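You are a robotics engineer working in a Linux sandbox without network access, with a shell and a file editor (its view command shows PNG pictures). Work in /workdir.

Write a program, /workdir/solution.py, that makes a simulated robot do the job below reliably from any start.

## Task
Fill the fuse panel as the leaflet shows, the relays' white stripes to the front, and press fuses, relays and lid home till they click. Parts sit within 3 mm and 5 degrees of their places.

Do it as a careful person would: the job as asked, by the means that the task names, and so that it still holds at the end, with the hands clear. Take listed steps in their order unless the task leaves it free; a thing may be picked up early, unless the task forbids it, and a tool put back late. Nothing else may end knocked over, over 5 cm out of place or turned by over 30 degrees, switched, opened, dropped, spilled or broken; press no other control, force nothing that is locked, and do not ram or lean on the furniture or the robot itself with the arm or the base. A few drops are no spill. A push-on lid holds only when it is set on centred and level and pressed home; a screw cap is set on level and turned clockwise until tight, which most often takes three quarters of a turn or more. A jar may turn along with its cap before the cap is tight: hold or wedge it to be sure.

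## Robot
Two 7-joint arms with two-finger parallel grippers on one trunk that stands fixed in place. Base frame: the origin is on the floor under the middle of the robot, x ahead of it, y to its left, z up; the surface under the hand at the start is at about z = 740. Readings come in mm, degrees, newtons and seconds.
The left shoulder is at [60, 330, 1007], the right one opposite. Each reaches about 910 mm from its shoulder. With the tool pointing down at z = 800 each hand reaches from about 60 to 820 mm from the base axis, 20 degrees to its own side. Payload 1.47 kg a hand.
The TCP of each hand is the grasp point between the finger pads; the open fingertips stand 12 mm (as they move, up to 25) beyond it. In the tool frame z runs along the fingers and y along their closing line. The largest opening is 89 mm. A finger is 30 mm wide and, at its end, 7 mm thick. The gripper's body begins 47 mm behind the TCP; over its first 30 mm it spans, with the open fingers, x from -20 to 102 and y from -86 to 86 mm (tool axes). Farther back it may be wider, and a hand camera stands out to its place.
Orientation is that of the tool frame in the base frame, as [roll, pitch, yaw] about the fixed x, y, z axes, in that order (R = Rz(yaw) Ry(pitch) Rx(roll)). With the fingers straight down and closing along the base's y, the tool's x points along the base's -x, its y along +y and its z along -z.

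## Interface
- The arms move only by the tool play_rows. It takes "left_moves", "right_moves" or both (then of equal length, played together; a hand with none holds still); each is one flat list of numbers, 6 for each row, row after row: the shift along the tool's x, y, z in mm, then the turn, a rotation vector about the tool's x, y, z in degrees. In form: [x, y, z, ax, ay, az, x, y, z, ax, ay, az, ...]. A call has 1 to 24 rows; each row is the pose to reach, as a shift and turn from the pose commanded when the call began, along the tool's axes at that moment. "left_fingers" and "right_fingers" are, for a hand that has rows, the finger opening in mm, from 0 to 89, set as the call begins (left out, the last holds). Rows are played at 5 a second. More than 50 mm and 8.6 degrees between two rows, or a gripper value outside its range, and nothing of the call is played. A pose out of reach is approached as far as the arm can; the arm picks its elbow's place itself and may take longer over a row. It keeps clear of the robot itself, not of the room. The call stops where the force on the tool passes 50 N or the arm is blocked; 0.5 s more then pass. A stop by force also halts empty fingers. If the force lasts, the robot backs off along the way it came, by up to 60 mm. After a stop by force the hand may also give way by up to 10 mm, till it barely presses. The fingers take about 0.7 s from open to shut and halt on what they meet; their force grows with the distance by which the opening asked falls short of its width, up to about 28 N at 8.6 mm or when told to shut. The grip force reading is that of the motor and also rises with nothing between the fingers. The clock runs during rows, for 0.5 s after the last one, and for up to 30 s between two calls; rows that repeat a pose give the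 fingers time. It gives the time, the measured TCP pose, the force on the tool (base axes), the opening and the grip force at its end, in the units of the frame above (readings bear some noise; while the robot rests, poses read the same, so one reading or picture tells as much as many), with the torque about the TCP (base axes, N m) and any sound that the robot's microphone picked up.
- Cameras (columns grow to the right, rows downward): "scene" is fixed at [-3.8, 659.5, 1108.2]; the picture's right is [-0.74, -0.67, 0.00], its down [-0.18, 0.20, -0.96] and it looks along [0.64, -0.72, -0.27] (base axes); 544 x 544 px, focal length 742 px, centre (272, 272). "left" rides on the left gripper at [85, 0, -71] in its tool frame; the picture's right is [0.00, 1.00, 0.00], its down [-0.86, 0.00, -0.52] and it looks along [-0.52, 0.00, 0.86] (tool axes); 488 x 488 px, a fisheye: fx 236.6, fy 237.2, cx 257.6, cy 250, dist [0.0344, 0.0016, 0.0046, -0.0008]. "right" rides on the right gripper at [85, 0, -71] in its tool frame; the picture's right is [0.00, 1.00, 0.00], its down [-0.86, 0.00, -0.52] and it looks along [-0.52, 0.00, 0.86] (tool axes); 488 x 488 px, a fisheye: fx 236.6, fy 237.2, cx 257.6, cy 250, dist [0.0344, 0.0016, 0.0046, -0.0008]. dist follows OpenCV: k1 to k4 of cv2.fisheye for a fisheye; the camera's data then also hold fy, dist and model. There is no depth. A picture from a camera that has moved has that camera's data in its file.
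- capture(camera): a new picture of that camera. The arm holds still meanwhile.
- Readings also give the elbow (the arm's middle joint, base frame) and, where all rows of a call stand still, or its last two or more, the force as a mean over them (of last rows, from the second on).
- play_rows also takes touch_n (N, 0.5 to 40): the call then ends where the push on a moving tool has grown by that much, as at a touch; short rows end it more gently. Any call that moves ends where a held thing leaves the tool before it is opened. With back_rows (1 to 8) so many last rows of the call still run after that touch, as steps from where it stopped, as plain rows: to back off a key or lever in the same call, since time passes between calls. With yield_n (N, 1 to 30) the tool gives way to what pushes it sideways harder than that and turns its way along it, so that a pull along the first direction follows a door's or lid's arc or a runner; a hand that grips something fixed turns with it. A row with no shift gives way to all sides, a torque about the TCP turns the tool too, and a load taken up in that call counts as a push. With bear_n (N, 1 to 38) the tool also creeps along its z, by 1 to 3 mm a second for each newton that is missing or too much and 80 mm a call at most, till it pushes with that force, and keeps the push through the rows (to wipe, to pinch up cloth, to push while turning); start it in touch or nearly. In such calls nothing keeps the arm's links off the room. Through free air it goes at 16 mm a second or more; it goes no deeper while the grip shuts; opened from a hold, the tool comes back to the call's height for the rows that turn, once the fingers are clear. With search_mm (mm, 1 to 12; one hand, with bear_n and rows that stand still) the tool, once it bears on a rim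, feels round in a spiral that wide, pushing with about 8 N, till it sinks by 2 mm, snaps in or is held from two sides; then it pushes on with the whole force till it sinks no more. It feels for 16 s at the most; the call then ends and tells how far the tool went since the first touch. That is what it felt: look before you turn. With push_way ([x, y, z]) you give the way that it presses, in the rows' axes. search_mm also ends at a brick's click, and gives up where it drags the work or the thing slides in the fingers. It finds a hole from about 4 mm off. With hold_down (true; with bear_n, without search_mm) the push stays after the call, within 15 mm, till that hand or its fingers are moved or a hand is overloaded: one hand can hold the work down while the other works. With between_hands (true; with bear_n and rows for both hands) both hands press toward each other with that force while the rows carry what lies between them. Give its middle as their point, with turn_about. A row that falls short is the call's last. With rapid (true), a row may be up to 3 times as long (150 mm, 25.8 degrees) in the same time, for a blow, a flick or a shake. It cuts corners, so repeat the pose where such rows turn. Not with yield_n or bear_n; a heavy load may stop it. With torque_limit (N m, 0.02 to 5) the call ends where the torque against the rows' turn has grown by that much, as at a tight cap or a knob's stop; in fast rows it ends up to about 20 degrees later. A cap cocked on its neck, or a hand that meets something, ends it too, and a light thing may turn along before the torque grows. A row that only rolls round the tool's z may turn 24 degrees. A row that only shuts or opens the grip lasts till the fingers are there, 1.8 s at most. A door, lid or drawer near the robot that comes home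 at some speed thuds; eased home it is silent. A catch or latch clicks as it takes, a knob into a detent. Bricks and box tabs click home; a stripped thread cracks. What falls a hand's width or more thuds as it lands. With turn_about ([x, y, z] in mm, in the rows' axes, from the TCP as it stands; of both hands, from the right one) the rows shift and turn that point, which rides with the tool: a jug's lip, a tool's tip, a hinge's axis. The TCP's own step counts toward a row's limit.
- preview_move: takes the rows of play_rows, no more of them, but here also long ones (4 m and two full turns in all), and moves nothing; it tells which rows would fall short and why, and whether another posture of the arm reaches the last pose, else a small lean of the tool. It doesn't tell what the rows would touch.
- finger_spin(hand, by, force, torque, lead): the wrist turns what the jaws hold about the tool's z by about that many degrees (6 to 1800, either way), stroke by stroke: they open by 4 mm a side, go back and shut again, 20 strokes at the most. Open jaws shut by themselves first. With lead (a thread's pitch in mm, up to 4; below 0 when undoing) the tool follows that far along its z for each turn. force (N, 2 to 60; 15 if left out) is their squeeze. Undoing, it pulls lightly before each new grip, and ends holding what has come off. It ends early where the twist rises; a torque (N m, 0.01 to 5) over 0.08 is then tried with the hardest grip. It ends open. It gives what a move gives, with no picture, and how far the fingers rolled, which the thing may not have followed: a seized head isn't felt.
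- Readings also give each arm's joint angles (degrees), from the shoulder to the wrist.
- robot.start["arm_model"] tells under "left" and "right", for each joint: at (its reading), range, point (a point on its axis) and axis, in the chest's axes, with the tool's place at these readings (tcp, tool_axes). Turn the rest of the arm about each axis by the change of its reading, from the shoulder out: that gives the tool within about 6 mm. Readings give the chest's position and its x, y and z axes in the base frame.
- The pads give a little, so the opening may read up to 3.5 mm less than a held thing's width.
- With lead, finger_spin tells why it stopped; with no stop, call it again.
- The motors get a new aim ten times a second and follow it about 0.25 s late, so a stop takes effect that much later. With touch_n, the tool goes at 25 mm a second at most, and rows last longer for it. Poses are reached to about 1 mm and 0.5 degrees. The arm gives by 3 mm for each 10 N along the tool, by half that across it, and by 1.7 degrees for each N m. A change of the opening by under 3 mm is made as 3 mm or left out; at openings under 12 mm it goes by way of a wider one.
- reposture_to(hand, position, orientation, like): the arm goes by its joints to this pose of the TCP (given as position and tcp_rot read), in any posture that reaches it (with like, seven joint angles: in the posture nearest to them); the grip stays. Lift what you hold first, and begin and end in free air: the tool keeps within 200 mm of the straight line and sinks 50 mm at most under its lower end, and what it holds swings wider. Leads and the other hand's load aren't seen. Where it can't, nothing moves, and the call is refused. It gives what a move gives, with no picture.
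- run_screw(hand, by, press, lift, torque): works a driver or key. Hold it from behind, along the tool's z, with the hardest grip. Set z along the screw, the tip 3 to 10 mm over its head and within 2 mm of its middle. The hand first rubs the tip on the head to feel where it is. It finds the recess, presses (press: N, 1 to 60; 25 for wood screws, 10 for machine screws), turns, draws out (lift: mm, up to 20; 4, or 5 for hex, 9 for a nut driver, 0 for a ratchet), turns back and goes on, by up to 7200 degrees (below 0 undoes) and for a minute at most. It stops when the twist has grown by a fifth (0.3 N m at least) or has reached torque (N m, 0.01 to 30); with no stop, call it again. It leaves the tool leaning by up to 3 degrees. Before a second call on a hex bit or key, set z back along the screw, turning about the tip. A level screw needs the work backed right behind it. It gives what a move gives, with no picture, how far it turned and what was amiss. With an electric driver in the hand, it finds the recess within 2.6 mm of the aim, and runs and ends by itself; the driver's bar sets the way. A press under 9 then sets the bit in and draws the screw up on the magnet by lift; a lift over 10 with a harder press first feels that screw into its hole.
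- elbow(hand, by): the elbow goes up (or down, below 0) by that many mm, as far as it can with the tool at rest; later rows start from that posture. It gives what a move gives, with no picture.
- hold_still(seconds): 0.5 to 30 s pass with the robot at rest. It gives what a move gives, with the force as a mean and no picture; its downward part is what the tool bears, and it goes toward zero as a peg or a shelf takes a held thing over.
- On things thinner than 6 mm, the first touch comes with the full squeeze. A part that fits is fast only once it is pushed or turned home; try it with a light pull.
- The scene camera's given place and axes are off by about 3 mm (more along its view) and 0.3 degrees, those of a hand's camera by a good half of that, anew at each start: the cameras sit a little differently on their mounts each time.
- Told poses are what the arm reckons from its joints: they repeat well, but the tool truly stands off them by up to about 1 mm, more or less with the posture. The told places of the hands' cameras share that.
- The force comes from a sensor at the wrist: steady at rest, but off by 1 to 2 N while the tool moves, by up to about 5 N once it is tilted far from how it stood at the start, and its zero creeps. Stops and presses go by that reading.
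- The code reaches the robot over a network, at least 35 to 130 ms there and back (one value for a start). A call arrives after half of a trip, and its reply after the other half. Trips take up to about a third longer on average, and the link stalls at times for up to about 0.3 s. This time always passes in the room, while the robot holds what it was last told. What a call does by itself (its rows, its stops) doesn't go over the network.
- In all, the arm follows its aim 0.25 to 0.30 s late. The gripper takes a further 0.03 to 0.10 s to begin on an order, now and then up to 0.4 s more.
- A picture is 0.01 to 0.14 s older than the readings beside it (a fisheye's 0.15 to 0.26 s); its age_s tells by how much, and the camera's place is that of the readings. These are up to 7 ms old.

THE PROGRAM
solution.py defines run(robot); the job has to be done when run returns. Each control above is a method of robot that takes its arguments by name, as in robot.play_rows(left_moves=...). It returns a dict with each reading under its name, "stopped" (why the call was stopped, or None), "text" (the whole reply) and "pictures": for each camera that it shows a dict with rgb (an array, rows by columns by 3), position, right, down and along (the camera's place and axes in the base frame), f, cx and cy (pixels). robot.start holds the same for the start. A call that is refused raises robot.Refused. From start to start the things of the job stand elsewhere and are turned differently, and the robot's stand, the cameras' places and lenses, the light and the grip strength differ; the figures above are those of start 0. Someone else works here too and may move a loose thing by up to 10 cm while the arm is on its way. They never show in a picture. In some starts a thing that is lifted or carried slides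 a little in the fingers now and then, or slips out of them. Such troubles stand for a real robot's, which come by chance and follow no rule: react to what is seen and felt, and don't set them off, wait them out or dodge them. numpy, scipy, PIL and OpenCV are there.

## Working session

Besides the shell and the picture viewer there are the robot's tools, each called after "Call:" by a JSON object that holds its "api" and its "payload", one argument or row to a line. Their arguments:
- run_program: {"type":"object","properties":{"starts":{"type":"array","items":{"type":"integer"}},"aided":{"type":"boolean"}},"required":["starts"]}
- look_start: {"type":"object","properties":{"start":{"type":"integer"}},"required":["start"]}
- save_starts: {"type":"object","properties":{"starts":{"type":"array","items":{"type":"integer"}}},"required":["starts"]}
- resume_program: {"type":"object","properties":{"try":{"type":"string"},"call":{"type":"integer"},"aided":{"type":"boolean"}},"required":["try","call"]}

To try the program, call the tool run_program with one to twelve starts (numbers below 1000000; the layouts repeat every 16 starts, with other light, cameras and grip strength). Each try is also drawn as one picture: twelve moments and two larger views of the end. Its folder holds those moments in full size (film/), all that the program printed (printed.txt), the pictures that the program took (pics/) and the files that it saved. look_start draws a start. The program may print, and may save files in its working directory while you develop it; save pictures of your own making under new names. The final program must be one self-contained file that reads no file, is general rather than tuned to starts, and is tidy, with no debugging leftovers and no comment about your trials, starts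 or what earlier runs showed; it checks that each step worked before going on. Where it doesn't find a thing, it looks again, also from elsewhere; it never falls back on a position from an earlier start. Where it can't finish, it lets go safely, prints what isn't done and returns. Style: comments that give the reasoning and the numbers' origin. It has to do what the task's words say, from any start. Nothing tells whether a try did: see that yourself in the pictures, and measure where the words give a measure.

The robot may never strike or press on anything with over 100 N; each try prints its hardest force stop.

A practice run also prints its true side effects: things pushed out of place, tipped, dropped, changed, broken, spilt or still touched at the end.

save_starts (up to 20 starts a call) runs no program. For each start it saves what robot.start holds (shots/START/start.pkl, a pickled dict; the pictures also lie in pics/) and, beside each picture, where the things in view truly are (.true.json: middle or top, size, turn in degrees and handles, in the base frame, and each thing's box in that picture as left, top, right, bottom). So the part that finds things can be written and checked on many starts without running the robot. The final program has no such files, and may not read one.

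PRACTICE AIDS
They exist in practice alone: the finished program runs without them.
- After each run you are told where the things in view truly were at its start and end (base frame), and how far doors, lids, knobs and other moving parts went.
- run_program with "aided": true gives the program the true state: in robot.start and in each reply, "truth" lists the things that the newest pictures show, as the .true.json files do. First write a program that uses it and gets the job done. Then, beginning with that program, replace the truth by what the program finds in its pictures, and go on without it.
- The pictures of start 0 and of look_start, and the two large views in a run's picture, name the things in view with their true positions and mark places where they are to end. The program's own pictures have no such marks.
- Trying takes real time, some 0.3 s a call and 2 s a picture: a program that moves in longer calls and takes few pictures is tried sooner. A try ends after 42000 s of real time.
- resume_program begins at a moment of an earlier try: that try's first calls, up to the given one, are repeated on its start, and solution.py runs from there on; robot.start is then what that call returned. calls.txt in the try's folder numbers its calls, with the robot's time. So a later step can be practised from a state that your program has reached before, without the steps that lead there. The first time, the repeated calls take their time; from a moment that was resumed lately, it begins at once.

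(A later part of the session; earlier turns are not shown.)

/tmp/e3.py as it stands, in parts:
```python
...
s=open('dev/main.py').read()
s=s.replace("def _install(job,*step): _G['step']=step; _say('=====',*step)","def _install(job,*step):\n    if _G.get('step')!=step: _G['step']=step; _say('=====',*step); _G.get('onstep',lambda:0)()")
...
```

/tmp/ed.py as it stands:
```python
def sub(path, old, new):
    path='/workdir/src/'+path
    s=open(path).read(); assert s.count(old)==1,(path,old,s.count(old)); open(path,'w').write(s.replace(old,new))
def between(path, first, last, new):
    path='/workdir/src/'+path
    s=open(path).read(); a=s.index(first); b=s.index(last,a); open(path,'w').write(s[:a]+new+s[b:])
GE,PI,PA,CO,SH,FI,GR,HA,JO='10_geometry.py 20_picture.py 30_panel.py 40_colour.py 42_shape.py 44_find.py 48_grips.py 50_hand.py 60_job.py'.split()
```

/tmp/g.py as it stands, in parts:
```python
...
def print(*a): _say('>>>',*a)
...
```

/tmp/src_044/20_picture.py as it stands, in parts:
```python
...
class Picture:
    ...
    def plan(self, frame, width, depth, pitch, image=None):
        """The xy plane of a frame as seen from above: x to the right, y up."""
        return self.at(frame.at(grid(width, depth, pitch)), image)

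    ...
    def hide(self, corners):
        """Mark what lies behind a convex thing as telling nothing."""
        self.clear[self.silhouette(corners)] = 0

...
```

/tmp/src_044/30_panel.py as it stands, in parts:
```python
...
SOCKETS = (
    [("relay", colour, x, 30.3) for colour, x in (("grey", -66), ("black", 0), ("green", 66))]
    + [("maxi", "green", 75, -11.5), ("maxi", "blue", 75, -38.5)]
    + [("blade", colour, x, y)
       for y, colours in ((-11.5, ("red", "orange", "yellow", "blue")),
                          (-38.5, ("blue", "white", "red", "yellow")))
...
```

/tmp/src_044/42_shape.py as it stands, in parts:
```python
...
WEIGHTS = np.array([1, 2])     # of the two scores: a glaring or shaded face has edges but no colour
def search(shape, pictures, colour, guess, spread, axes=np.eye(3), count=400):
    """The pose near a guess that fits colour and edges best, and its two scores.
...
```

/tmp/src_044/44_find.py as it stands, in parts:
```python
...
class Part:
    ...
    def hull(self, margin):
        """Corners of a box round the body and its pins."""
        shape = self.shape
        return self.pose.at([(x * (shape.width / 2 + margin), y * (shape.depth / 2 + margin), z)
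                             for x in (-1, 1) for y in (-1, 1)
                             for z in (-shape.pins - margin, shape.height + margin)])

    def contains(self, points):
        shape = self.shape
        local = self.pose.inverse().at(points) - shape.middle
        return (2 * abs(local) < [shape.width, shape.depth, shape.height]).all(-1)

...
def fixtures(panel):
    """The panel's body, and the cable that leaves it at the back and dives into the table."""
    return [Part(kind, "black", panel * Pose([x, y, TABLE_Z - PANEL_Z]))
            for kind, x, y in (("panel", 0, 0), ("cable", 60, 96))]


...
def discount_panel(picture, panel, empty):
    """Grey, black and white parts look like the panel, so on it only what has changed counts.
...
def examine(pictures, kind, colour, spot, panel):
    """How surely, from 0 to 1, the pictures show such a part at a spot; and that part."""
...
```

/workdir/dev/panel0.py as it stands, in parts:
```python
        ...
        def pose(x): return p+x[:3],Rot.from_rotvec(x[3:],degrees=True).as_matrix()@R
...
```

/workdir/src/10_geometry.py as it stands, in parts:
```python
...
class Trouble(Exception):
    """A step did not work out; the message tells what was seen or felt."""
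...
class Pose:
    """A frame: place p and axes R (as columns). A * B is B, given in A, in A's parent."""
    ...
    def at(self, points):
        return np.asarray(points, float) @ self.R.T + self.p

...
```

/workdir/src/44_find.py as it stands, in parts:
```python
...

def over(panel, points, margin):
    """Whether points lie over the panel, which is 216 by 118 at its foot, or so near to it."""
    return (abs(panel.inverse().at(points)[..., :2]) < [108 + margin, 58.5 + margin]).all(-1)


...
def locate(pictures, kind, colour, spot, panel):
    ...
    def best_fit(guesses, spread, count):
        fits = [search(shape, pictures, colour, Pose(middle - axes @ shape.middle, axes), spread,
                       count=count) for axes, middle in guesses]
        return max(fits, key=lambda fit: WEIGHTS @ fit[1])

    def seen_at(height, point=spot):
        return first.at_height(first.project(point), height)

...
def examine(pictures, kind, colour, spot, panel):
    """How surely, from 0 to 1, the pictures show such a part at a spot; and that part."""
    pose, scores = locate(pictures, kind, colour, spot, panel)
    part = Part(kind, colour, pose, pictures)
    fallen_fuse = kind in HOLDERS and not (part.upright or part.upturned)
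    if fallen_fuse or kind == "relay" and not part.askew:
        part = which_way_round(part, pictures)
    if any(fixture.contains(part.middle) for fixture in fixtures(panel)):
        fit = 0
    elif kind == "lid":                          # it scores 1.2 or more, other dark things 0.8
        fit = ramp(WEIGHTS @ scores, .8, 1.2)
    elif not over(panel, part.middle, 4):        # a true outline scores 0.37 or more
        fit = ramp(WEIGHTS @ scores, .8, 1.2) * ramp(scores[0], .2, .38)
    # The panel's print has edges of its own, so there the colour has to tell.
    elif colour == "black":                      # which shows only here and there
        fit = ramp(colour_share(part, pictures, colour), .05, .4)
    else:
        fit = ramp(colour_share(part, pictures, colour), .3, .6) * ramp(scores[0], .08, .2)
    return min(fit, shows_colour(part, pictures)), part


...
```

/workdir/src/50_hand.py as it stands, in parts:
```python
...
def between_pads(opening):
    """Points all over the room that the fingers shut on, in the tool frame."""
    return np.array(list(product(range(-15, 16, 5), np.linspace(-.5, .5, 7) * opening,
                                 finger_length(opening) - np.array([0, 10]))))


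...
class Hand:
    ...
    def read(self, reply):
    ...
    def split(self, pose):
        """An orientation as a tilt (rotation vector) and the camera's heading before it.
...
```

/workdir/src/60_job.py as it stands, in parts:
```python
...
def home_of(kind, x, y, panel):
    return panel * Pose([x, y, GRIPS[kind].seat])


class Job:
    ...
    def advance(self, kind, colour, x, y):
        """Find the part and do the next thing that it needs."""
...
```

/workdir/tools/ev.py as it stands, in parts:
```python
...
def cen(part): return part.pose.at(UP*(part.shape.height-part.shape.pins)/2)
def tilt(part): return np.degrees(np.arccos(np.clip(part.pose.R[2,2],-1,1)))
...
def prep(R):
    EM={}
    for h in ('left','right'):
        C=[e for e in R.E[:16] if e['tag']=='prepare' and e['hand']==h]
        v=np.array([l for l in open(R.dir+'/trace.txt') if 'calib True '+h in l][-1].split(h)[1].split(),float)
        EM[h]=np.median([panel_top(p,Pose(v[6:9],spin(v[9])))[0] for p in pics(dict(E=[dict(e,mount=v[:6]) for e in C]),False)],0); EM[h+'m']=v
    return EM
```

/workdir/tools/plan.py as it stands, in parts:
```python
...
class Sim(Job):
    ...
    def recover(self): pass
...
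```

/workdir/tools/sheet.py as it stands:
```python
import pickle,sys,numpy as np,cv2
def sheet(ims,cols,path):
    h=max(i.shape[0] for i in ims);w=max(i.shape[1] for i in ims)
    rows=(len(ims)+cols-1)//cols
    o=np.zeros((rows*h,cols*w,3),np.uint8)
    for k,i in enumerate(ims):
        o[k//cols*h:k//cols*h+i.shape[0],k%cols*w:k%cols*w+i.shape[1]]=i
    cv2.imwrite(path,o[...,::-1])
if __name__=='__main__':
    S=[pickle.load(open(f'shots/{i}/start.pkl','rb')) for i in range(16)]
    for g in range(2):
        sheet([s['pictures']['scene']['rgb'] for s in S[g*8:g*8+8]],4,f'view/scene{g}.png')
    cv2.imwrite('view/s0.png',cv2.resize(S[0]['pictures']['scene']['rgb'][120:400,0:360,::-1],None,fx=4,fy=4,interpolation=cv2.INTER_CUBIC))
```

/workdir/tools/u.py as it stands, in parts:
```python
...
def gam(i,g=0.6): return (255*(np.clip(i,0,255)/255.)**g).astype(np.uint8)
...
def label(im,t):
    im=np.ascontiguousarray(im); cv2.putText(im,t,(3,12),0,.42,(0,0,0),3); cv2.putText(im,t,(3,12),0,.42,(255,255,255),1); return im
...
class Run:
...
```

```bash
cd /workdir; awk '/PULL/{n++} n>=3' runs/047_start627/trace.txt | cut -c1-200 | head -70
```

```text
[1388 1710s] >>> PULL maxi green 75 -11.5 width 29.2 at 667 -97 896
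[1410 1739s] >>> green maxi: it is not in its socket
[1410 1739s]   check #165 0.86 0.92 0.53 0.00 1.00 0.97 0.97 0.95 1.00 0.99 0.83 0.99 0.92 0.21
[1410 1739s] ===== maxi green 75 -11.5
[1430 1765s] examine [167, 168, 169] 637 -150 (2.5 2.5) sure 1.00 at 630.8 -152.2 753.4 yaw 90 tilt 90 | err -1.2 -0.2 -1.6 yaw -90.0 tilt 90
[1430 1765s] free_up
[1439 1780s] >>> green maxi: the fingers met something on the way down
[1457 1805s] examine [172, 173, 174] 636 -152 (2.6 2.6) sure 1.00 at 630.4 -152.5 753.8 yaw 88 tilt 91 | err -1.6 -0.5 -1.2 yaw -90.0 tilt 90
[1457 1805s] free_up
[1466 1820s] >>> green maxi: the fingers met something on the way down
[1484 1844s] examine [177, 178, 179] 637 -153 (2.6 2.6) sure 1.00 at 630.8 -152.4 753.6 yaw -91 tilt 90 | err -1.2 -0.4 -1.4 yaw -90.0 tilt 90
[1484 1844s] free_up
[1493 1860s] >>> green maxi: the fingers met something on the way down
[1511 1885s] examine [182, 183, 184] 636 -152 (2.6 2.6) sure 1.00 at 630.7 -152.4 753.5 yaw 88 tilt 91 | err -1.3 -0.4 -1.5 yaw -90.0 tilt 90
[1511 1885s] free_up
[1521 1903s] >>> green maxi: the fingers met something on the way down
[1539 1928s] examine [187, 188, 189] 636 -152 (2.6 2.6) sure 1.00 at 630.5 -152.6 754.2 yaw 87 tilt 92 | err -1.5 -0.6 -0.8 yaw -90.0 tilt 90
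[1539 1928s] free_up
[1548 1947s] >>> green maxi: the fingers met something on the way down
[1566 1971s] examine [192, 193, 194] 637 -153 (2.5 2.5) sure 1.00 at 630.6 -152.4 754.7 yaw -96 tilt 95 | err -1.4 -0.4 -0.3 yaw -90.0 tilt 90
[1566 1971s] free_up
[1575 1988s] >>> green maxi: the fingers met something on the way down
[1594 2014s] examine [197, 198, 199] 635 -152 (2.6 2.6) sure 1.00 at 630.6 -152.0 753.7 yaw -90 tilt 89 | err -1.4 0.0 -1.3 yaw -90.0 tilt 90
[1594 2014s] free_up
[1603 2032s] >>> green maxi: the fingers met something on the way down
[1621 2058s] examine [202, 203, 204] 635 -152 (2.6 2.5) sure 1.00 at 630.7 -152.3 754.3 yaw 90 tilt 89 | err -1.3 -0.3 -0.7 yaw -90.0 tilt 90
[1621 2058s] free_up
[1630 2074s] >>> green maxi: the fingers met something on the way down
[1648 2100s] examine [207, 208, 209] 636 -152 (2.6 2.6) sure 1.00 at 630.7 -152.1 753.7 yaw -90 tilt 89 | err -1.3 -0.1 -1.3 yaw -90.0 tilt 90
[1648 2100s] free_up
[1657 2118s] >>> green maxi: the fingers met something on the way down
[1675 2142s] examine [212, 213, 214] 635 -152 (2.6 2.6) sure 1.00 at 630.6 -152.5 754.1 yaw -93 tilt 92 | err -1.4 -0.5 -0.9 yaw -90.0 tilt 90
[1675 2142s] free_up
[1684 2162s] >>> green maxi: the fingers met something on the way down
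[1704 2192s] examine [217, 218, 219] 635 -152 (2.6 2.6) sure 1.00 at 630.6 -152.7 753.8 yaw 88 tilt 92 | err -1.4 -0.7 -1.2 yaw -90.0 tilt 90
[1704 2192s] survey 1
[1779 2282s] examine [238, 239, 240] 637 -152 (2.6 2.5) sure 1.00 at 630.6 -152.1 753.5 yaw -92 tilt 90 | err -1.4 -0.1 -1.5 yaw -90.0 tilt 90
[1779 2282s] free_up
[1788 2301s] >>> green maxi: the fingers met something on the way down
[1808 2327s] examine [243, 244, 245] 635 -152 (2.6 2.5) sure 1.00 at 630.7 -152.1 753.9 yaw -90 tilt 90 | err -1.3 -0.1 -1.1 yaw -90.0 tilt 90
[1808 2327s] survey 1
[1882 2415s] examine [264, 265, 266] 635 -152 (2.6 2.5) sure 1.00 at 630.7 -152.0 753.4 yaw -90 tilt 89 | err -1.3 -0.0 -1.6 yaw -90.0 tilt 90
[1896 2433s] examine [267, 268, 269] 636 -153 (2.5 2.5) sure 1.00 at 630.8 -152.1 753.0 yaw 89 tilt 88 | err -1.2 -0.1 -2.0 yaw -90.0 tilt 90
[1896 2433s] survey 2
[1970 2524s] examine [288, 289, 290] 635 -152 (2.6 2.6) sure 1.00 at 630.4 -152.5 754.0 yaw 86 tilt 93 | err -1.6 -0.5 -1.0 yaw -90.0 tilt 90
[1970 2524s] free_up
[1979 2539s] >>> green maxi: the fingers met something on the way down
[1997 2563s] examine [293, 294, 295] 637 -152 (2.6 2.5) sure 1.00 at 630.6 -152.2 754.0 yaw -93 tilt 92 | err -1.4 -0.2 -1.0 yaw -90.0 tilt 90
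[1997 2563s] survey 1
[2061 2640s]                            ~~~~~~~~~~~~^^^^^^^^^^^^^^^^^^^^^
  File "solution.py", line 1411, in inspect
    wide = self.look(hand, [hand.view(place, height)])
  File "solution.py", line 1335, in look
    pictures.append(hand.picture())
                    ~~~~~~~~~~~~^^
  File "solution.py", line 1913, in g
    o=f(*a,**k)
  File "solution.py", line 1196, in picture
    data = self.robot.capture(camera=self.name)["pictures"][self.name]
           ~~~~~~~~~~~~~~~~~~^^^^^^^^^^^^^^^^^^
  File "solution.py", line 1875, in g
    if s.n>s.calls or time.time()>s.end: raise SystemExit('budget spent')
                                         ^^^^^^^^^^^^^^^^^^^^^^^^^^^^^^^^
SystemExit: budget spent

[2061 2640s] end real 2549 pictures 313 step ('maxi', 'green', 75, -11.5)
```

```bash
cd /workdir; cat > /tmp/v4.py <<'E'
exec(open('/workdir/tools/u.py').read())
T=[]
r=Run('047_start627')
for k in (167,168,170,171): T.append(label(gam(r[k].rgb[40:420,54:434],.7),'627 #%d'%k))
r=Run('047_start637')
for k in (67,68,69,70,73,74,75,72): T.append(label(gam(r[k].rgb[40:420,54:434],.7),'637 #%d'%k))
cv2.imwrite('/tmp/o.png',np.vstack([np.hstack(T[i:i+4]) for i in range(0,len(T),4)])[...,::-1])
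E
python3 /tmp/v4.py
```

```text
(no output)
```

View /tmp/o.png

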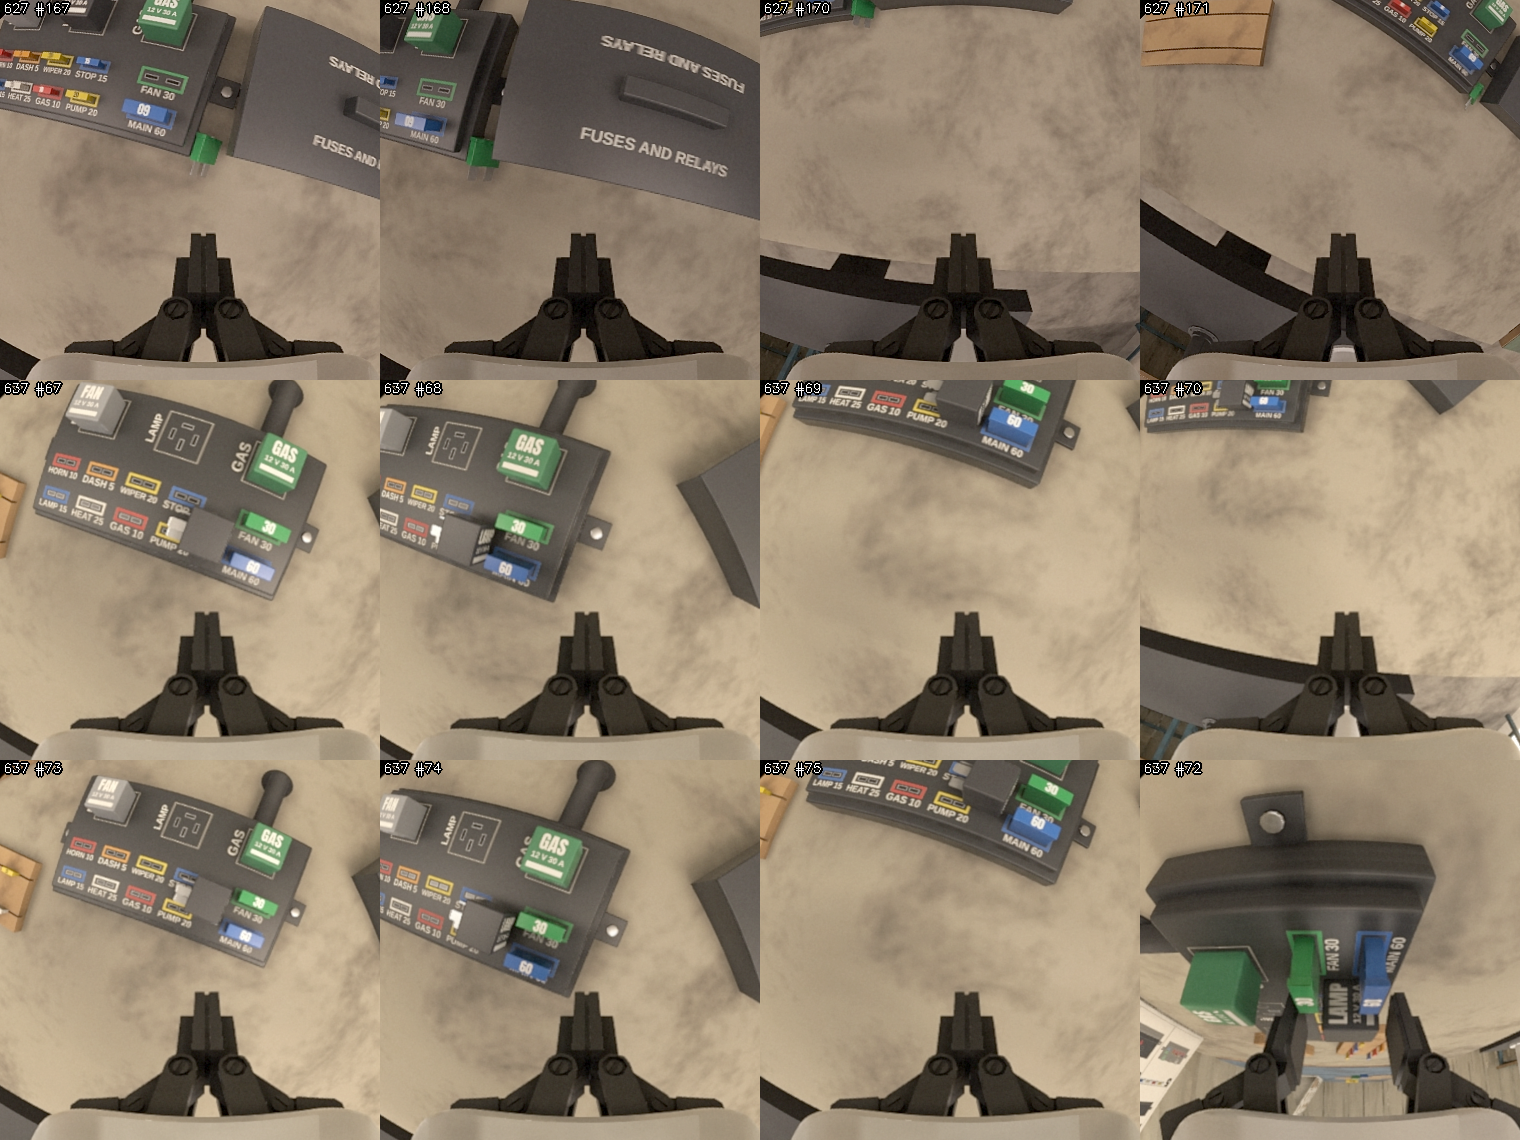

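```bash
cd /workdir; cat tools/ev.py; ls /tmp/*.pkl | head -20
```

```text
exec(open('/workdir/tools/u.py').read())
import time,os
def pics(c,full=True):
    P=[]
    for e in c['E']:
        e=dict(e); e['rgb']=cv2.imdecode(np.frombuffer(e['rgb'],np.uint8),1)
        p=Picture(e,Pose(*e['tool']),e['width'],e['mount']); relate_to_table(p,e['table']); p.e=e; P.append(p)
        if full:
            pn=Pose(*e['panel']); discount_panel(p,pn,c['empty'])
            for kind,colour,x,y in (SOCKETS[:SOCKETS.index(tuple(e["step"]))] if e["step"][0]!="lid" else SOCKETS[:c.get("seated",0)]): p.hide(Part(kind,colour,pn*Pose([x,y,GRIPS[kind].seat])).hull(2))
    return P
def cen(part): return part.pose.at(UP*(part.shape.height-part.shape.pins)/2)
def tilt(part): return np.degrees(np.arccos(np.clip(part.pose.R[2,2],-1,1)))
def ds(name): return pickle.load(open('/workdir/tools/ds_%s.pkl'%name,'rb'))
def tile(ims,n,path='/tmp/o.png'):
    ims=ims+[np.zeros_like(ims[0])]*(-len(ims)%n)
    cv2.imwrite(path,np.vstack([np.hstack(ims[i:i+n]) for i in range(0,len(ims),n)])[...,::-1])
if __name__=='__main__' and len(sys.argv)>1:
    D=ds(sys.argv[1]); idx=[int(a) for a in sys.argv[2].split(',')] if len(sys.argv)>2 else range(len(D)); ims=[]; bad=0; t0=time.time()
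    for i in idx:
        c=D[i]; P=pics(c); pn=Pose(*P[0].e['panel']); t=c['t']
        if c['spot'] is None:
            S=sightings(P[:1],c['kind'],c['colour'],pn,True,(Pose(t['centre'],spin(-90)),320,320)); print([(round(float(a),2),(b-t['centre'])[:2].round()) for a,b in S]); c['spot']=min(S,key=lambda s:np.linalg.norm(s[1]-t['centre']))[1]
        sure,part=examine(P,c['kind'],c['colour'],c['spot'],pn)
        ok=(sure>.5 and np.linalg.norm(cen(part)-t['centre'])<3.5 and abs(tilt(part)-t['tilt'])<12) if t else sure<.14
        bad+=not ok
        if ok and 'V' in os.environ: print('   ok',i,c['kind'],t and t['tilt'],'%.2f'%sure)
        if not ok or len(sys.argv)>2:
            print(i,c['run'][-3:],c['colour'],c['kind'],'sure %.2f'%sure,'pn',pn.inverse().at(part.middle).round(),'tilt %.0f'%tilt(part),*(['true',t['tilt'],t['centre'][2],'err',(cen(part)-t['centre']).round(1)] if t else []),getattr(part,'note',''))
            ims+=[label(overlay(p,part.shape,[part.pose],k=3,r=30),'%d'%i) for p in (P+P)[:3]]
    print('bad',bad,'of',len(idx),'%.0fs'%(time.time()-t0))
    if ims: tile(ims[:108],9)
def prep(R):
    EM={}
    for h in ('left','right'):
        C=[e for e in R.E[:16] if e['tag']=='prepare' and e['hand']==h]
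        v=np.array([l for l in open(R.dir+'/trace.txt') if 'calib True '+h in l][-1].split(h)[1].split(),float)
        EM[h]=np.median([panel_top(p,Pose(v[6:9],spin(v[9])))[0] for p in pics(dict(E=[dict(e,mount=v[:6]) for e in C]),False)],0); EM[h+'m']=v
    return EM
/tmp/chk.pkl
/tmp/chk3.pkl
/tmp/ex.pkl
```

```bash
cd /workdir; ls -la tools/ds_*; for n in $(ls tools/ds_*.pkl | sed 's/.*ds_//;s/.pkl//'); do (timeout 560 python3 tools/ev.py $n > /tmp/before_$n.txt 2>&1 &) ; done; sleep 240; tail -n 1 /tmp/before_*.txt
```

```text
-rw-r--r-- 1 agent agent  32031738 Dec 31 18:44 tools/ds_lid.pkl
-rw-r--r-- 1 agent agent  58321007 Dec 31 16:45 tools/ds_lying.pkl
-rw-r--r-- 1 agent agent 101915059 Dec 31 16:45 tools/ds_neg.pkl
-rw-r--r-- 1 agent agent  43762793 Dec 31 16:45 tools/ds_odd.pkl
-rw-r--r-- 1 agent agent  29164373 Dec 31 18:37 tools/ds_ov.pkl
-rw-r--r-- 1 agent agent  63215244 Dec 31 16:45 tools/ds_usual.pkl
==> /tmp/before_lid.txt <==
bad 33 of 33 147s

==> /tmp/before_lying.txt <==

==> /tmp/before_neg.txt <==

==> /tmp/before_odd.txt <==

==> /tmp/before_ov.txt <==
TypeError: __main__.Pose() argument after * must be an iterable, not NoneType

==> /tmp/before_usual.txt <==
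```

```bash
cd /workdir; pgrep -af ev.py; for n in lid lying neg odd usual; do echo == $n; tail -n 8 /tmp/before_$n.txt | cut -c1-150; done
```

```text
== lid
26 101 dark lid sure 1.00 pn [258.  96. -14.] tilt 0 true 0 772.0 err [  0.6   0.2 -10. ] 
27 102 dark lid sure 1.00 pn [263.  75. -14.] tilt 0 true 0 772.0 err [ 0.2 -1.2 -9.7] 
28 103 dark lid sure 1.00 pn [304.  12. -13.] tilt 0 true 0 772.0 err [-1.   0.3 -9.5] 
29 105 dark lid sure 1.00 pn [311.  78. -13.] tilt 0 true 0 772.0 err [-0.7  0.6 -9.4] 
30 106 dark lid sure 1.00 pn [230. 117. -14.] tilt 0 true 0 772.0 err [-0.2  1.3 -9.8] 
31 200 dark lid sure 1.00 pn [289.  59. -14.] tilt 0 true 0 772.0 err [ 0.2  1.1 -9.5] 
32 202 dark lid sure 1.00 pn [256.  27. -14.] tilt 0 true 0 772.0 err [-0.3  0.1 -9.9] 
bad 33 of 33 147s
== lying
bad 0 of 60 395s
== neg
34 202 black relay sure 0.16 pn [-45. -44.  28.] tilt 180 
45 203 blue maxi sure 1.00 pn [209. -66. -25.] tilt 180 
49 203 orange blade sure 0.31 pn [-207. -136.  -28.] tilt 180 
52 203 orange blade sure 0.19 pn [-232.   86.  -17.] tilt 90 
66 204 green relay sure 1.00 pn [150. -84. -23.] tilt 180 
78 205 black relay sure 0.27 pn [-93. -48.  22.] tilt 180 
79 205 black relay sure 0.30 pn [-94.  44.  20.] tilt 180 
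bad 18 of 100 512s
== odd
33 207 orange blade sure 1.00 pn [-245.  -74.  -16.] tilt 0 true 180 764.0 err [-0.1  0.4 -7.7] 
34 207 orange blade sure 0.00 pn [ -53. -122.  -29.] tilt 0 true 180 750.0 err [-0.   0.8 -6.5] 
[(0.8, array([  0., -15.])), (0.49, array([31., 97.]))]
[(0.91, array([-2., -2.])), (0.13, array([  31., -121.])), (0.12, array([ -29., -101.]))]
39 201 black relay sure 1.00 pn [ -1. -32.  21.] tilt 0 true 0 795.0 err [ 2.  -0.5 -4.1] 
[(0.73, array([  2., -20.])), (0.53, array([-22., 121.])), (0.13, array([ -66., -121.]))]
[(0.8, array([-2.,  0.])), (0.17, array([ 7., 75.])), (0.16, array([ -51., -112.])), (0.13, array([-90., 147.]))]
bad 5 of 42 314s
== usual
32 103 blue maxi sure 1.00 pn [-228.   39.   -6.] tilt 0 true 0 764.0 err [-2.8 -2.8  0. ] 
bad 1 of 60 395s
```

```bash
cd /workdir; cat > /tmp/e4.py <<'E'
exec(open('/tmp/ed.py').read())
sub(HA,'np.array([0, 10])','np.arange(0, 31, 10)')
sub(FI,'''        fits = [search(shape, pictures, colour, Pose(middle - axes @ shape.middle, axes), spread,
                       count=count) for axes, middle in guesses]
        return max(fits, key=lambda fit: WEIGHTS @ fit[1])
''','''        fits = [search(shape, pictures, colour, Pose(middle - axes @ shape.middle, axes), spread,
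                       count=count) for axes, middle in guesses]
        # The panel's own edges may fit well, but nothing lies inside it.
        fits = [(pose, scores * (not buried(panel, pose.at(shape.middle)))) for pose, scores in fits]
        return max(fits, key=lambda fit: WEIGHTS @ fit[1])
''')
sub(FI,'''def over(panel, points, margin):''','''def buried(panel, point):
    return any(fixture.contains(point) for fixture in fixtures(panel))


def over(panel, points, margin):''')
sub(FI,'''    if any(fixture.contains(part.middle) for fixture in fixtures(panel)):''','''    if buried(panel, part.middle):''')
E
python3 /tmp/e4.py; awk 'length>100' src/*.py; export OMP_NUM_THREADS=1 OPENBLAS_NUM_THREADS=1
( timeout 560 python3 tools/ev.py neg > /tmp/after_neg.txt 2>&1 ) & ( timeout 560 python3 tools/ev.py odd > /tmp/after_odd.txt 2>&1;  timeout 300 python3 tools/ev.py lying > /tmp/after_lying.txt 2>&1 ) & wait
for n in neg odd lying; do echo == $n; diff /tmp/before_$n.txt /tmp/after_$n.txt | cut -c1-140; done
```

```text
        fits = [(pose, scores * (not buried(panel, pose.at(shape.middle)))) for pose, scores in fits]
== neg
2a3
> 21 201 black relay sure 0.33 pn [-102.    3.   13.] tilt 180 
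3a5
> 23 201 black relay sure 0.25 pn [-95.  45.  27.] tilt 180 
16a19
> 77 205 black relay sure 0.47 pn [ 94. -49.  14.] tilt 180 
19c22
< bad 18 of 100 512s
---
> bad 21 of 100 292s
== odd
10c10
< bad 5 of 42 314s
---
> bad 5 of 42 147s
== lying
1c1
< bad 0 of 60 395s
---
> bad 0 of 60 161s
```

```bash
cd /workdir; cat > /tmp/t637.py <<'E'
import sys; sys.argv=sys.argv[:1]
exec(open('/workdir/tools/ev.py').read())
import re
R=Run('047_start637'); EM=prep(R)
L=[l for l in open(R.dir+'/trace.txt').read().split('PULL')[1].split('\n') if 'examine' in l]
for l in L:
    m=re.search(r'examine \[(.*?)\] (-?\d+) (-?\d+).*sure (\S+)',l); ks=eval(m[1]); spot=np.array([float(m[2]),float(m[3]),760])
    P=[R[k] for k in ks]; pn=Pose(*P[0].e['panel'])
    for p in P:
        discount_panel(p,pn,EM[p.e['hand']])
        for i in (0,2,3,4): s=SOCKETS[i]; p.hide(Part(s[0],s[1],home_of(s[0],s[2],s[3],pn)).hull(2))
    sure,part=examine(P,'relay','black',spot,pn)
    print(ks,spot[:2],'was',m[4],'now %.2f'%sure,cen(part).round(),'tilt %.0f yaw %.0f'%(tilt(part),part.pose.yaw))
E
timeout 500 python3 /tmp/t637.py
```

```text
(67, 68, 69) [ 612. -119.] was 1.00 now 1.00 [ 609. -114.  789.] tilt 90 yaw 1
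(73, 74, 75) [ 618. -103.] was 0.00 now 0.98 [612. -99. 805.] tilt 180 yaw -90
(76, 77, 78) [ 638. -202.] was 0.00 now 0.00 [ 643. -198.  757.] tilt 180 yaw -89
(97, 98, 99) [ 618. -103.] was 0.00 now 1.00 [ 615. -102.  806.] tilt 180 yaw -88
(100, 101, 102) [ 638. -202.] was 0.00 now 0.00 [ 643. -198.  757.] tilt 180 yaw -89
(103, 104, 105) [ 617. -100.] was 0.00 now 0.66 [607. -98. 796.] tilt 180 yaw -94
(106, 107, 108) [ 676. -126.] was 0.00 now 0.02 [ 682. -121.  810.] tilt 180 yaw -91
(109, 110, 111) [639.  41.] was 0.00 now 0.00 [642.  39. 757.] tilt 180 yaw -91
(112, 113, 114) [604. -50.] was 0.39 now 0.42 [610. -54. 805.] tilt 180 yaw -92
(115, 116, 117) [ 639. -204.] was 0.00 now 0.00 [ 642. -198.  758.] tilt 180 yaw -90
(118, 119, 120) [608. -87.] was 0.00 now 0.77 [604. -92. 791.] tilt 180 yaw -87
(122, 123, 124) [ 648. -208.] was 0.00 now 0.00 [ 642. -198.  757.] tilt 180 yaw -90
(121, 125, 126) [ 709. -269.] was 0.00 now 0.00 [ 705. -274.  770.] tilt 90 yaw 145
(127, 128, 129) [ 656. -346.] was 0.00 now 0.00 [ 660. -349.  757.] tilt 90 yaw -124
(130, 131, 132) [ 641. -217.] was 0.00 now 0.00 [ 642. -199.  759.] tilt 180 yaw -90
(138, 139, 140) [ 615. -109.] was 0.00 now 0.67 [ 613. -105.  809.] tilt 180 yaw -88
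(141, 142, 143) [637.  41.] was 0.00 now 0.00 [632.  36. 809.] tilt 180 yaw -92
(163, 164, 165) [ 615. -111.] was 0.00 now 1.00 [ 618. -110.  791.] tilt 180 yaw -108
(166, 167, 168) [637.  41.] was 0.00 now 0.00 [632.  36. 807.] tilt 180 yaw -94
(169, 170, 171) [ 617. -100.] was 1.00 now 0.93 [ 615. -109.  793.] tilt 180 yaw -80
(175, 176, 177) [ 617. -102.] was 0.00 now 1.00 [ 613. -109.  796.] tilt 180 yaw -79
(178, 179, 180) [ 702. -278.] was 0.00 now 0.02 [ 705. -275.  772.] tilt 90 yaw 146
(199, 200, 201) [ 617. -102.] was 0.00 now 0.93 [ 615. -108.  794.] tilt 180 yaw -77
(202, 203, 204) [ 636. -201.] was 0.00 now 0.00 [ 643. -198.  756.] tilt 180 yaw -91
(205, 206, 207) [ 617. -100.] was 0.00 now 0.97 [ 615. -109.  795.] tilt 180 yaw -74
(208, 209, 210) [ 676. -126.] was 0.24 now 0.05 [ 681. -122.  811.] tilt 180 yaw -93
```

```bash
cd /workdir; cp /tmp/src_044/44_find.py src/44_find.py; diff -r /tmp/src_044 src; grep -n 'seated' tools/plan.py
```

```text
diff -r /tmp/src_044/10_geometry.py src/10_geometry.py
10a11
> check  A look at the panel confirms that every part fitted so far is in its socket.
16c17
< from collections import namedtuple
---
> from collections import Counter, namedtuple
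diff -r /tmp/src_044/50_hand.py src/50_hand.py
21a22,27
> def between_pads(opening):
>     """Points all over the room that the fingers shut on, in the tool frame."""
>     return np.array(list(product(range(-15, 16, 5), np.linspace(-.5, .5, 7) * opening,
>                                  finger_length(opening) - np.arange(0, 31, 10))))
> 
> 
331c337,342
<                 return
---
>                 break
>         # Its own hue fills 0.45 or more of a held part, any other 0.25 at most.
>         held = Part(load.kind, load.colour, self.pose * load.pose)
>         shares = {hue: colour_share(held, pictures, hue) for hue in HUES}
>         if load.kind != "lid" and max(shares.values()) > shares.get(load.colour, 0) + .4:
>             raise Trouble("something of another colour is in the fingers")
diff -r /tmp/src_044/60_job.py src/60_job.py
8a9
> STEPS = SOCKETS + [("lid", "dark", 0, 0)]
29c30
<         self.seated = []         # the parts that are home
---
>         self.seated = {}         # the parts that are home, by their steps
39c40,44
<         return self.seated + fixtures(self.panel)
---
>         return [*self.seated.values(), *fixtures(self.panel)]
> 
>     @property
>     def to_do(self):
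>         return [step for step in STEPS if step not in self.seated]
50,51c55,56
<     def look(self, hand, views):
<         """Pictures from those views that there are, with the seated parts blanked out."""
---
>     def look(self, hand, views, blank=True):
>         """Pictures from those views that there are, as a rule with the seated parts blanked out."""
58c63
<             for part in self.seated:
---
>             for part in self.seated.values() if blank else ():
149a155,177
>     def check_seated(self):
>         """Look whether all parts are still in: a grip at a fallen one may have caught another.
> 
>         One that neither hand sees has to be fitted anew, and is sought at its socket first.
>         """
>         def shows(step, hand, pictures):
>             # Its colour fills 0.6 or more of a seated fuse, the print about 0.2 of a missing one.
>             # A relay gives 0.4 or more, despite its lettering, and a missing one nothing.
>             kind, colour, x, y = step
>             part = Part(kind, colour, home_of(kind, x, y, hand.panel))
>             return colour_share(part, pictures, colour) > (.1 if kind == "relay" else .35)
> 
>         unseen = list(self.seated)
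>         for hand in sorted(self.hands, key=lambda hand: distance(hand.pose.p, self.panel.p)):
>             views = [hand.view(self.panel.at([x, -25, 0]), 150, lean=8) for x in (-45, 45)]
>             pictures = self.look(hand, views, blank=False)
>             unseen = [step for step in unseen if not shows(step, hand, pictures)]
>             if not unseen:
>                 return
>         for step in unseen[::-1]:
>             print(f"{step[1]} {step[0]}: it is not in its socket")
>             self.lead = self.seated.pop(step).middle
> 
153c181,184
<         """10 for each point of the gripper in something solid, 5 for each like attempt in vain."""
---
>         """10 for each point of the gripper in something solid, 5 for each like attempt in vain.
> 
>         A seated part between the pads counts too, for they would pull it out.
>         """
155a187
>         caught = tool.at(between_pads(opening))
156a189
>                 + 10 * sum(other.contains(caught).sum() for other in self.seated.values())
445c478,479
<                 self.seated.append(Part(load.kind, load.colour, home))
---
>                 self.seated[load.kind, load.colour, x, y] = Part(load.kind, load.colour, home)
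>                 self.lead, self.failed = None, []
493c527
<     # ---- one part, from wherever it is to its place
---
>     # ---- each part, from wherever it is to its place
513,515c547,554
<     def install(self, kind, colour, x, y):
<         self.lead, self.failed, before = None, [], len(self.seated)
<         for _ in range(30):                      # an upturned relay alone needs up to seven
---
>     def work(self):
>         self.prepare()
>         attempts = Counter()
>         while self.to_do:
>             kind, colour, *_ = step = self.to_do[0]
>             attempts[step] += 1
>             if attempts[step] > 30:              # an upturned relay alone needs up to seven
>                 raise Hopeless("too many attempts went wrong")
517c556,558
<                 self.advance(kind, colour, x, y)
---
>                 self.advance(*step)
>                 if step in self.seated and kind != "lid":
>                     self.check_seated()
523,525d563
<             if len(self.seated) > before:
<                 return
<         raise Trouble("too many attempts went wrong")
547d584
<     steps = SOCKETS + [("lid", "dark", 0, 0)]
549,552c586
<         job.prepare()
<         while steps:
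<             job.install(*steps[0])
<             steps.pop(0)
---
>         job.work()
554c588
<         left = ", ".join(f"{colour} {kind}" for kind, colour, *_ in steps)
---
>         left = ", ".join(f"{colour} {kind}" for kind, colour, *_ in job.to_do)
53:        self.seated.append(Part(load.kind,load.colour,home)); h.load=None
76:    job.seated=[Part(k,c,home_of(k,a,b,panel)) for k,c,a,b in SOCKETS[:i]]; t0=time.time()
```

```bash
cd /workdir; python3 - <<'E'
import glob,numpy as np
S={}
for f in sorted(glob.glob('runs/047_*/trace.txt')):
    L=open(f).read().split('\n')
    for i,l in enumerate(L):
        if 'check #' in l and 'not in its socket' not in L[i-1]:
            for k,v in enumerate(map(float,l.split('#')[1].split()[1:])): S.setdefault(k,[]).append(v)
for k,v in S.items(): print(k,len(v),np.sort(v)[:4])
E
grep -h -A1 'not in its socket' runs/047_*/trace.txt | grep check | cut -d'#' -f2
sed -i 's/self.seated.append(Part(load.kind,load.colour,home))/self.seated[load.kind,load.colour,x,y]=Part(load.kind,load.colour,home)/; s/job.seated=\[Part(k,c,home_of(k,a,b,panel)) for k,c,a,b in SOCKETS\[:i\]\]/job.seated={(k,c,a,b):Part(k,c,home_of(k,a,b,panel)) for k,c,a,b in SOCKETS[:i]}/' tools/plan.py; sed -n 40,110p tools/plan.py
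```

```text
0 68 [0.78 0.81 0.83 0.83]
1 62 [0.5  0.52 0.52 0.54]
2 56 [0.41 0.43 0.45 0.45]
3 50 [0.36 0.37 0.48 0.51]
4 44 [0.42 0.47 0.47 0.47]
5 39 [0.92 0.92 0.94 0.94]
6 34 [0.91 0.92 0.92 0.92]
7 29 [0.86 0.89 0.91 0.91]
8 24 [0.93 0.94 0.95 0.95]
9 19 [0.81 0.84 0.84 0.87]
10 14 [0.77 0.81 0.82 0.83]
11 9 [0.76 0.88 0.89 0.92]
12 4 [0.91 0.94 0.98 0.99]
73 0.89 0.00 0.51 0.74 1.00 0.00
129 0.88 0.56 0.99 1.00 0.89 1.00 0.00 0.98 0.93 0.00
184 0.87 0.51 0.94 1.00 0.89 0.97 0.93 0.87 0.95 0.00 0.86 0.98 0.91 0.04
72 0.86 0.91 0.51 0.00 1.00 0.12
121 0.85 0.91 0.49 0.00 0.93 0.99 0.97 0.98 0.88 0.00
165 0.86 0.92 0.53 0.00 1.00 0.97 0.97 0.95 1.00 0.99 0.83 0.99 0.92 0.21
65 0.86 0.89 0.00 0.97 1.00 0.00
109 0.84 0.87 0.93 1.00 0.45 0.09 0.98 0.97 0.90 0.00
152 0.84 0.85 0.96 1.00 0.48 0.01 0.95 0.95 0.91 0.99 0.89 0.99 0.91 0.01
56 0.89 0.90 0.54 0.00 1.00 0.18
130 0.87 0.91 0.52 1.00 0.97 1.00 0.99 0.00 0.92 0.00
179 0.88 0.89 0.56 1.00 0.00 1.00 0.97 0.93 0.97 0.98 0.83 0.97 0.88 0.17
89 0.88 0.90 0.00 0.99 1.00 0.00
145 0.88 0.88 0.96 0.00 0.52 0.97 0.98 0.97 0.93 0.00
207 0.89 0.88 0.98 0.54 1.00 1.00 0.00 0.94 1.00 1.00 0.84 0.98 0.72 0.00
65 0.98 0.00 0.57 0.99 0.77 0.00
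        elif kind!='relay': R=R@spin(180*rng.integers(2))
        return p.placed(p.middle,R)
    def look_round(self,h,p): return []
    def pick(self,h,part,grasp,rough=None):
        h.pose=part.pose*grasp; t=W['part']
        if h.pose.R[2,2]>-.4 or not h.can_work_at(h.pose): W['log'].append('BADPICK')
        h.load=part.placed(h.pose.inverse().at(part.middle)*[1,0,1],grasp.R.T); W['held']=h.pose.R.T@t.pose.R; W['log'].append('pick:'+h.name[0]); h.width=GRIPS[part.kind].width
    def put_down(self,h,spot,axes):
        t=W['part']; W['part']=settle(t.placed(t.middle,axes@W['held']),spot); h.load=None; W['log'].append('put(%d,%d)'%tuple(spot[:2]))
    def seat(self,h,x,y,doubt):
        load=h.load; home=home_of(load.kind,x,y,self.panel); pose=home*load.pose.inverse()
        if load.kind=='relay' and np.abs(pose.R@W['held']-home.R).max()>.2: W['log'].append('WRONGWAY')
        if not h.reaches(pose.moved(UP*25),slack=12): W['log'].append('NOHOVER')
        self.seated[load.kind,load.colour,x,y]=Part(load.kind,load.colour,home); h.load=None
    def recover(self): pass
for n in ('free_up','right_relay','raise_fuse','shift_fuse'):
    def w(n=n,f=getattr(Job,n)):
        def g(*a,**k): W['log'].append(n); return f(*a,**k)
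        return g
    setattr(Sim,n,w())
_p=print
def print(*a): W['log'].append('T:'+str(a[0]).split(': ')[-1])
C=collections.Counter(); N=collections.Counter()
while time.time()<T_END:
    s=int(rng.integers(16)); panel=Pose([*PAN[s],776],spin(-90)); i=int(rng.choice([0,1,2,3,4,5,8,9,12])); kind,colour,x,y=SOCKETS[i]
    B=[(Pose([*PAN[s],0],spin(-90)),np.array([120,59]),776 if i==0 else 804),(panel*Pose([60,96,0]),np.array([14,36]),768)]
    for t in things(s):
        if 'holder' in t['name'] or 'lid' in t['name'] or ('relay' in t['name'] and ['grey','black','green'].index(t['name'].split()[0])>i):
            B.append((Pose([*t['centre'][:2],0],spin(t['yaw'])),np.array(t['size'][:2])/2,t['foot_top_z'][1]+10*('holder' in t['name'])))
    W.update(boxes=B,log=[])
    for _ in range(200):
        p=np.array([rng.uniform(390,820),rng.uniform(-540,340),750.])
        if not inside(p[None],18).any() and (p[0]<PAN[s][0]+30 or p[1]>PAN[s][1]+120 and p[1]<260 and kind=='maxi'): break
    opts=[STANDING,LYING,UPTURNED,LYING@spin(90),LYING@spin(180)] if kind=='relay' else [LYING]
    part=Part(kind,colour,Pose(p,spin(rng.uniform(0,360))@opts[rng.integers(len(opts))])); W['part']=part=settle(part,p)
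    job=Sim.__new__(Sim); job.hands=[hand('right',panel),hand('left',panel)]; job.panel=panel; job.failed=[]; job.lead=None
    job.seated={(k,c,a,b):Part(k,c,home_of(k,a,b,panel)) for k,c,a,b in SOCKETS[:i]}; t0=time.time()
    try: job.install(kind,colour,x,y); out='ok'
    except Trouble as e: out=str(e)
    odd=[l for l in W['log'] if l.isupper() or l.startswith('T:')]; n=sum(l.startswith('pick') for l in W['log'])
    C[kind,out,bool(odd)]+=1; N[kind,n]+=1
    if out!='ok' or odd or n>5: _p(s,SOCKETS[i],p[:2].round(),'z',part.pose.R[:,2].round(1),out,'%.0fs'%(time.time()-t0),' '.join(W['log'])[:260],flush=True)
_p(sorted(C.items())); _p(sorted(N.items()))
```

```bash
cd /workdir; python3 - <<'E'
s=open('tools/plan.py').read()
s=s.replace("    def recover(self): pass\n","""    def recover(self): pass
    def install(self,*step):
        for _ in range(30):
            try: self.advance(*step)
            except Hopeless: raise
            except Trouble as t: print(str(t))
            if step in self.seated: return
        raise Trouble('too many')
""")
open('tools/plan.py','w').write(s)
E
head -8 tools/plan.py | cut -c1-200; export OMP_NUM_THREADS=1; timeout 200 python3 tools/plan.py 1 120 | tail -8 | cut -c1-400
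```

```text
# kinematic test of the planners: python3 tools/plan.py seed seconds
exec(open('/workdir/tools/u.py').read())
import json,time,collections
rng=np.random.default_rng(int(sys.argv[1])); T_END=time.time()+float(sys.argv[2])
PAN={0:(640,-30),1:(690,-80),2:(640,-180),3:(690,-30),4:(690,-30),5:(690,-30),6:(640,-80),7:(640,-30),8:(640,-130),9:(690,-130),10:(690,-30),11:(640,-80),12:(690,-180),13:(640,-80),14:(640,-30),15:(69
def things(s):
    T={}
    for f in glob.glob('/workdir/shots/%d/pics/*.true.json'%s):
11 ('relay', 'black', 0, 30.3) [ 428. -276.] z [ 0.  0. -1.] ok 0s right_relay pick:r put(430,-330) right_relay pick:r put(535,-365) right_relay pick:r put(465,-365) right_relay pick:r put(535,-365) right_relay pick:r put(535,-435) pick:r
12 ('relay', 'grey', -66, 30.3) [ 572. -471.] z [ 0. -0. -1.] ok 0s right_relay pick:r put(570,-400) right_relay pick:r put(500,-400) right_relay pick:r put(535,-470) right_relay pick:r put(465,-470) right_relay pick:r put(465,-540) right_relay pick:r put(535,-540) pick:r
8 ('relay', 'grey', -66, 30.3) [ 582. -369.] z [ 0. -0. -1.] ok 0s right_relay pick:r put(500,-365) right_relay pick:r put(500,-435) right_relay pick:r put(570,-400) right_relay pick:r put(500,-435) right_relay pick:r put(570,-400) pick:r
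2 ('relay', 'black', 0, 30.3) [ 507. -360.] z [ 0. -0. -1.] ok 0s right_relay pick:r put(500,-295) right_relay pick:r put(535,-225) right_relay pick:r put(465,-225) right_relay pick:r put(465,-155) right_relay pick:r put(535,-155) pick:r
2 ('relay', 'green', 66, 30.3) [477. 242.] z [-1.   0.2  0. ] ok 0s right_relay pick:l put(465,300) right_relay pick:l put(535,300) right_relay pick:l put(605,300) right_relay pick:l put(535,300) right_relay pick:l put(465,300) pick:r
9 ('relay', 'green', 66, 30.3) [638. 284.] z [-0. -1.  0.] ok 0s right_relay pick:l put(570,300) right_relay pick:l put(500,300) right_relay pick:l put(570,300) right_relay pick:l put(500,300) right_relay pick:l put(570,300) pick:l
[(('blade', 'ok', False), 4110), (('maxi', 'ok', False), 2041), (('relay', 'ok', False), 3076)]
[(('blade', 1), 3162), (('blade', 2), 931), (('blade', 3), 17), (('maxi', 1), 1136), (('maxi', 2), 817), (('maxi', 3), 85), (('maxi', 4), 3), (('relay', 1), 467), (('relay', 2), 630), (('relay', 3), 1159), (('relay', 4), 619), (('relay', 5), 170), (('relay', 6), 29), (('relay', 7), 2)]
```

```bash
cd /workdir; cat src/*.py > solution.py; cp solution.py /tmp/final_048.py; cp -r src /tmp/src_048; python3 -c "exec(open('solution.py').read())"; wc -l solution.py; awk 'length>100' solution.py; python3 -m pyflakes solution.py 2>&1 | head
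```

```text
1863 solution.py
python3.13: No module named pyflakes
```

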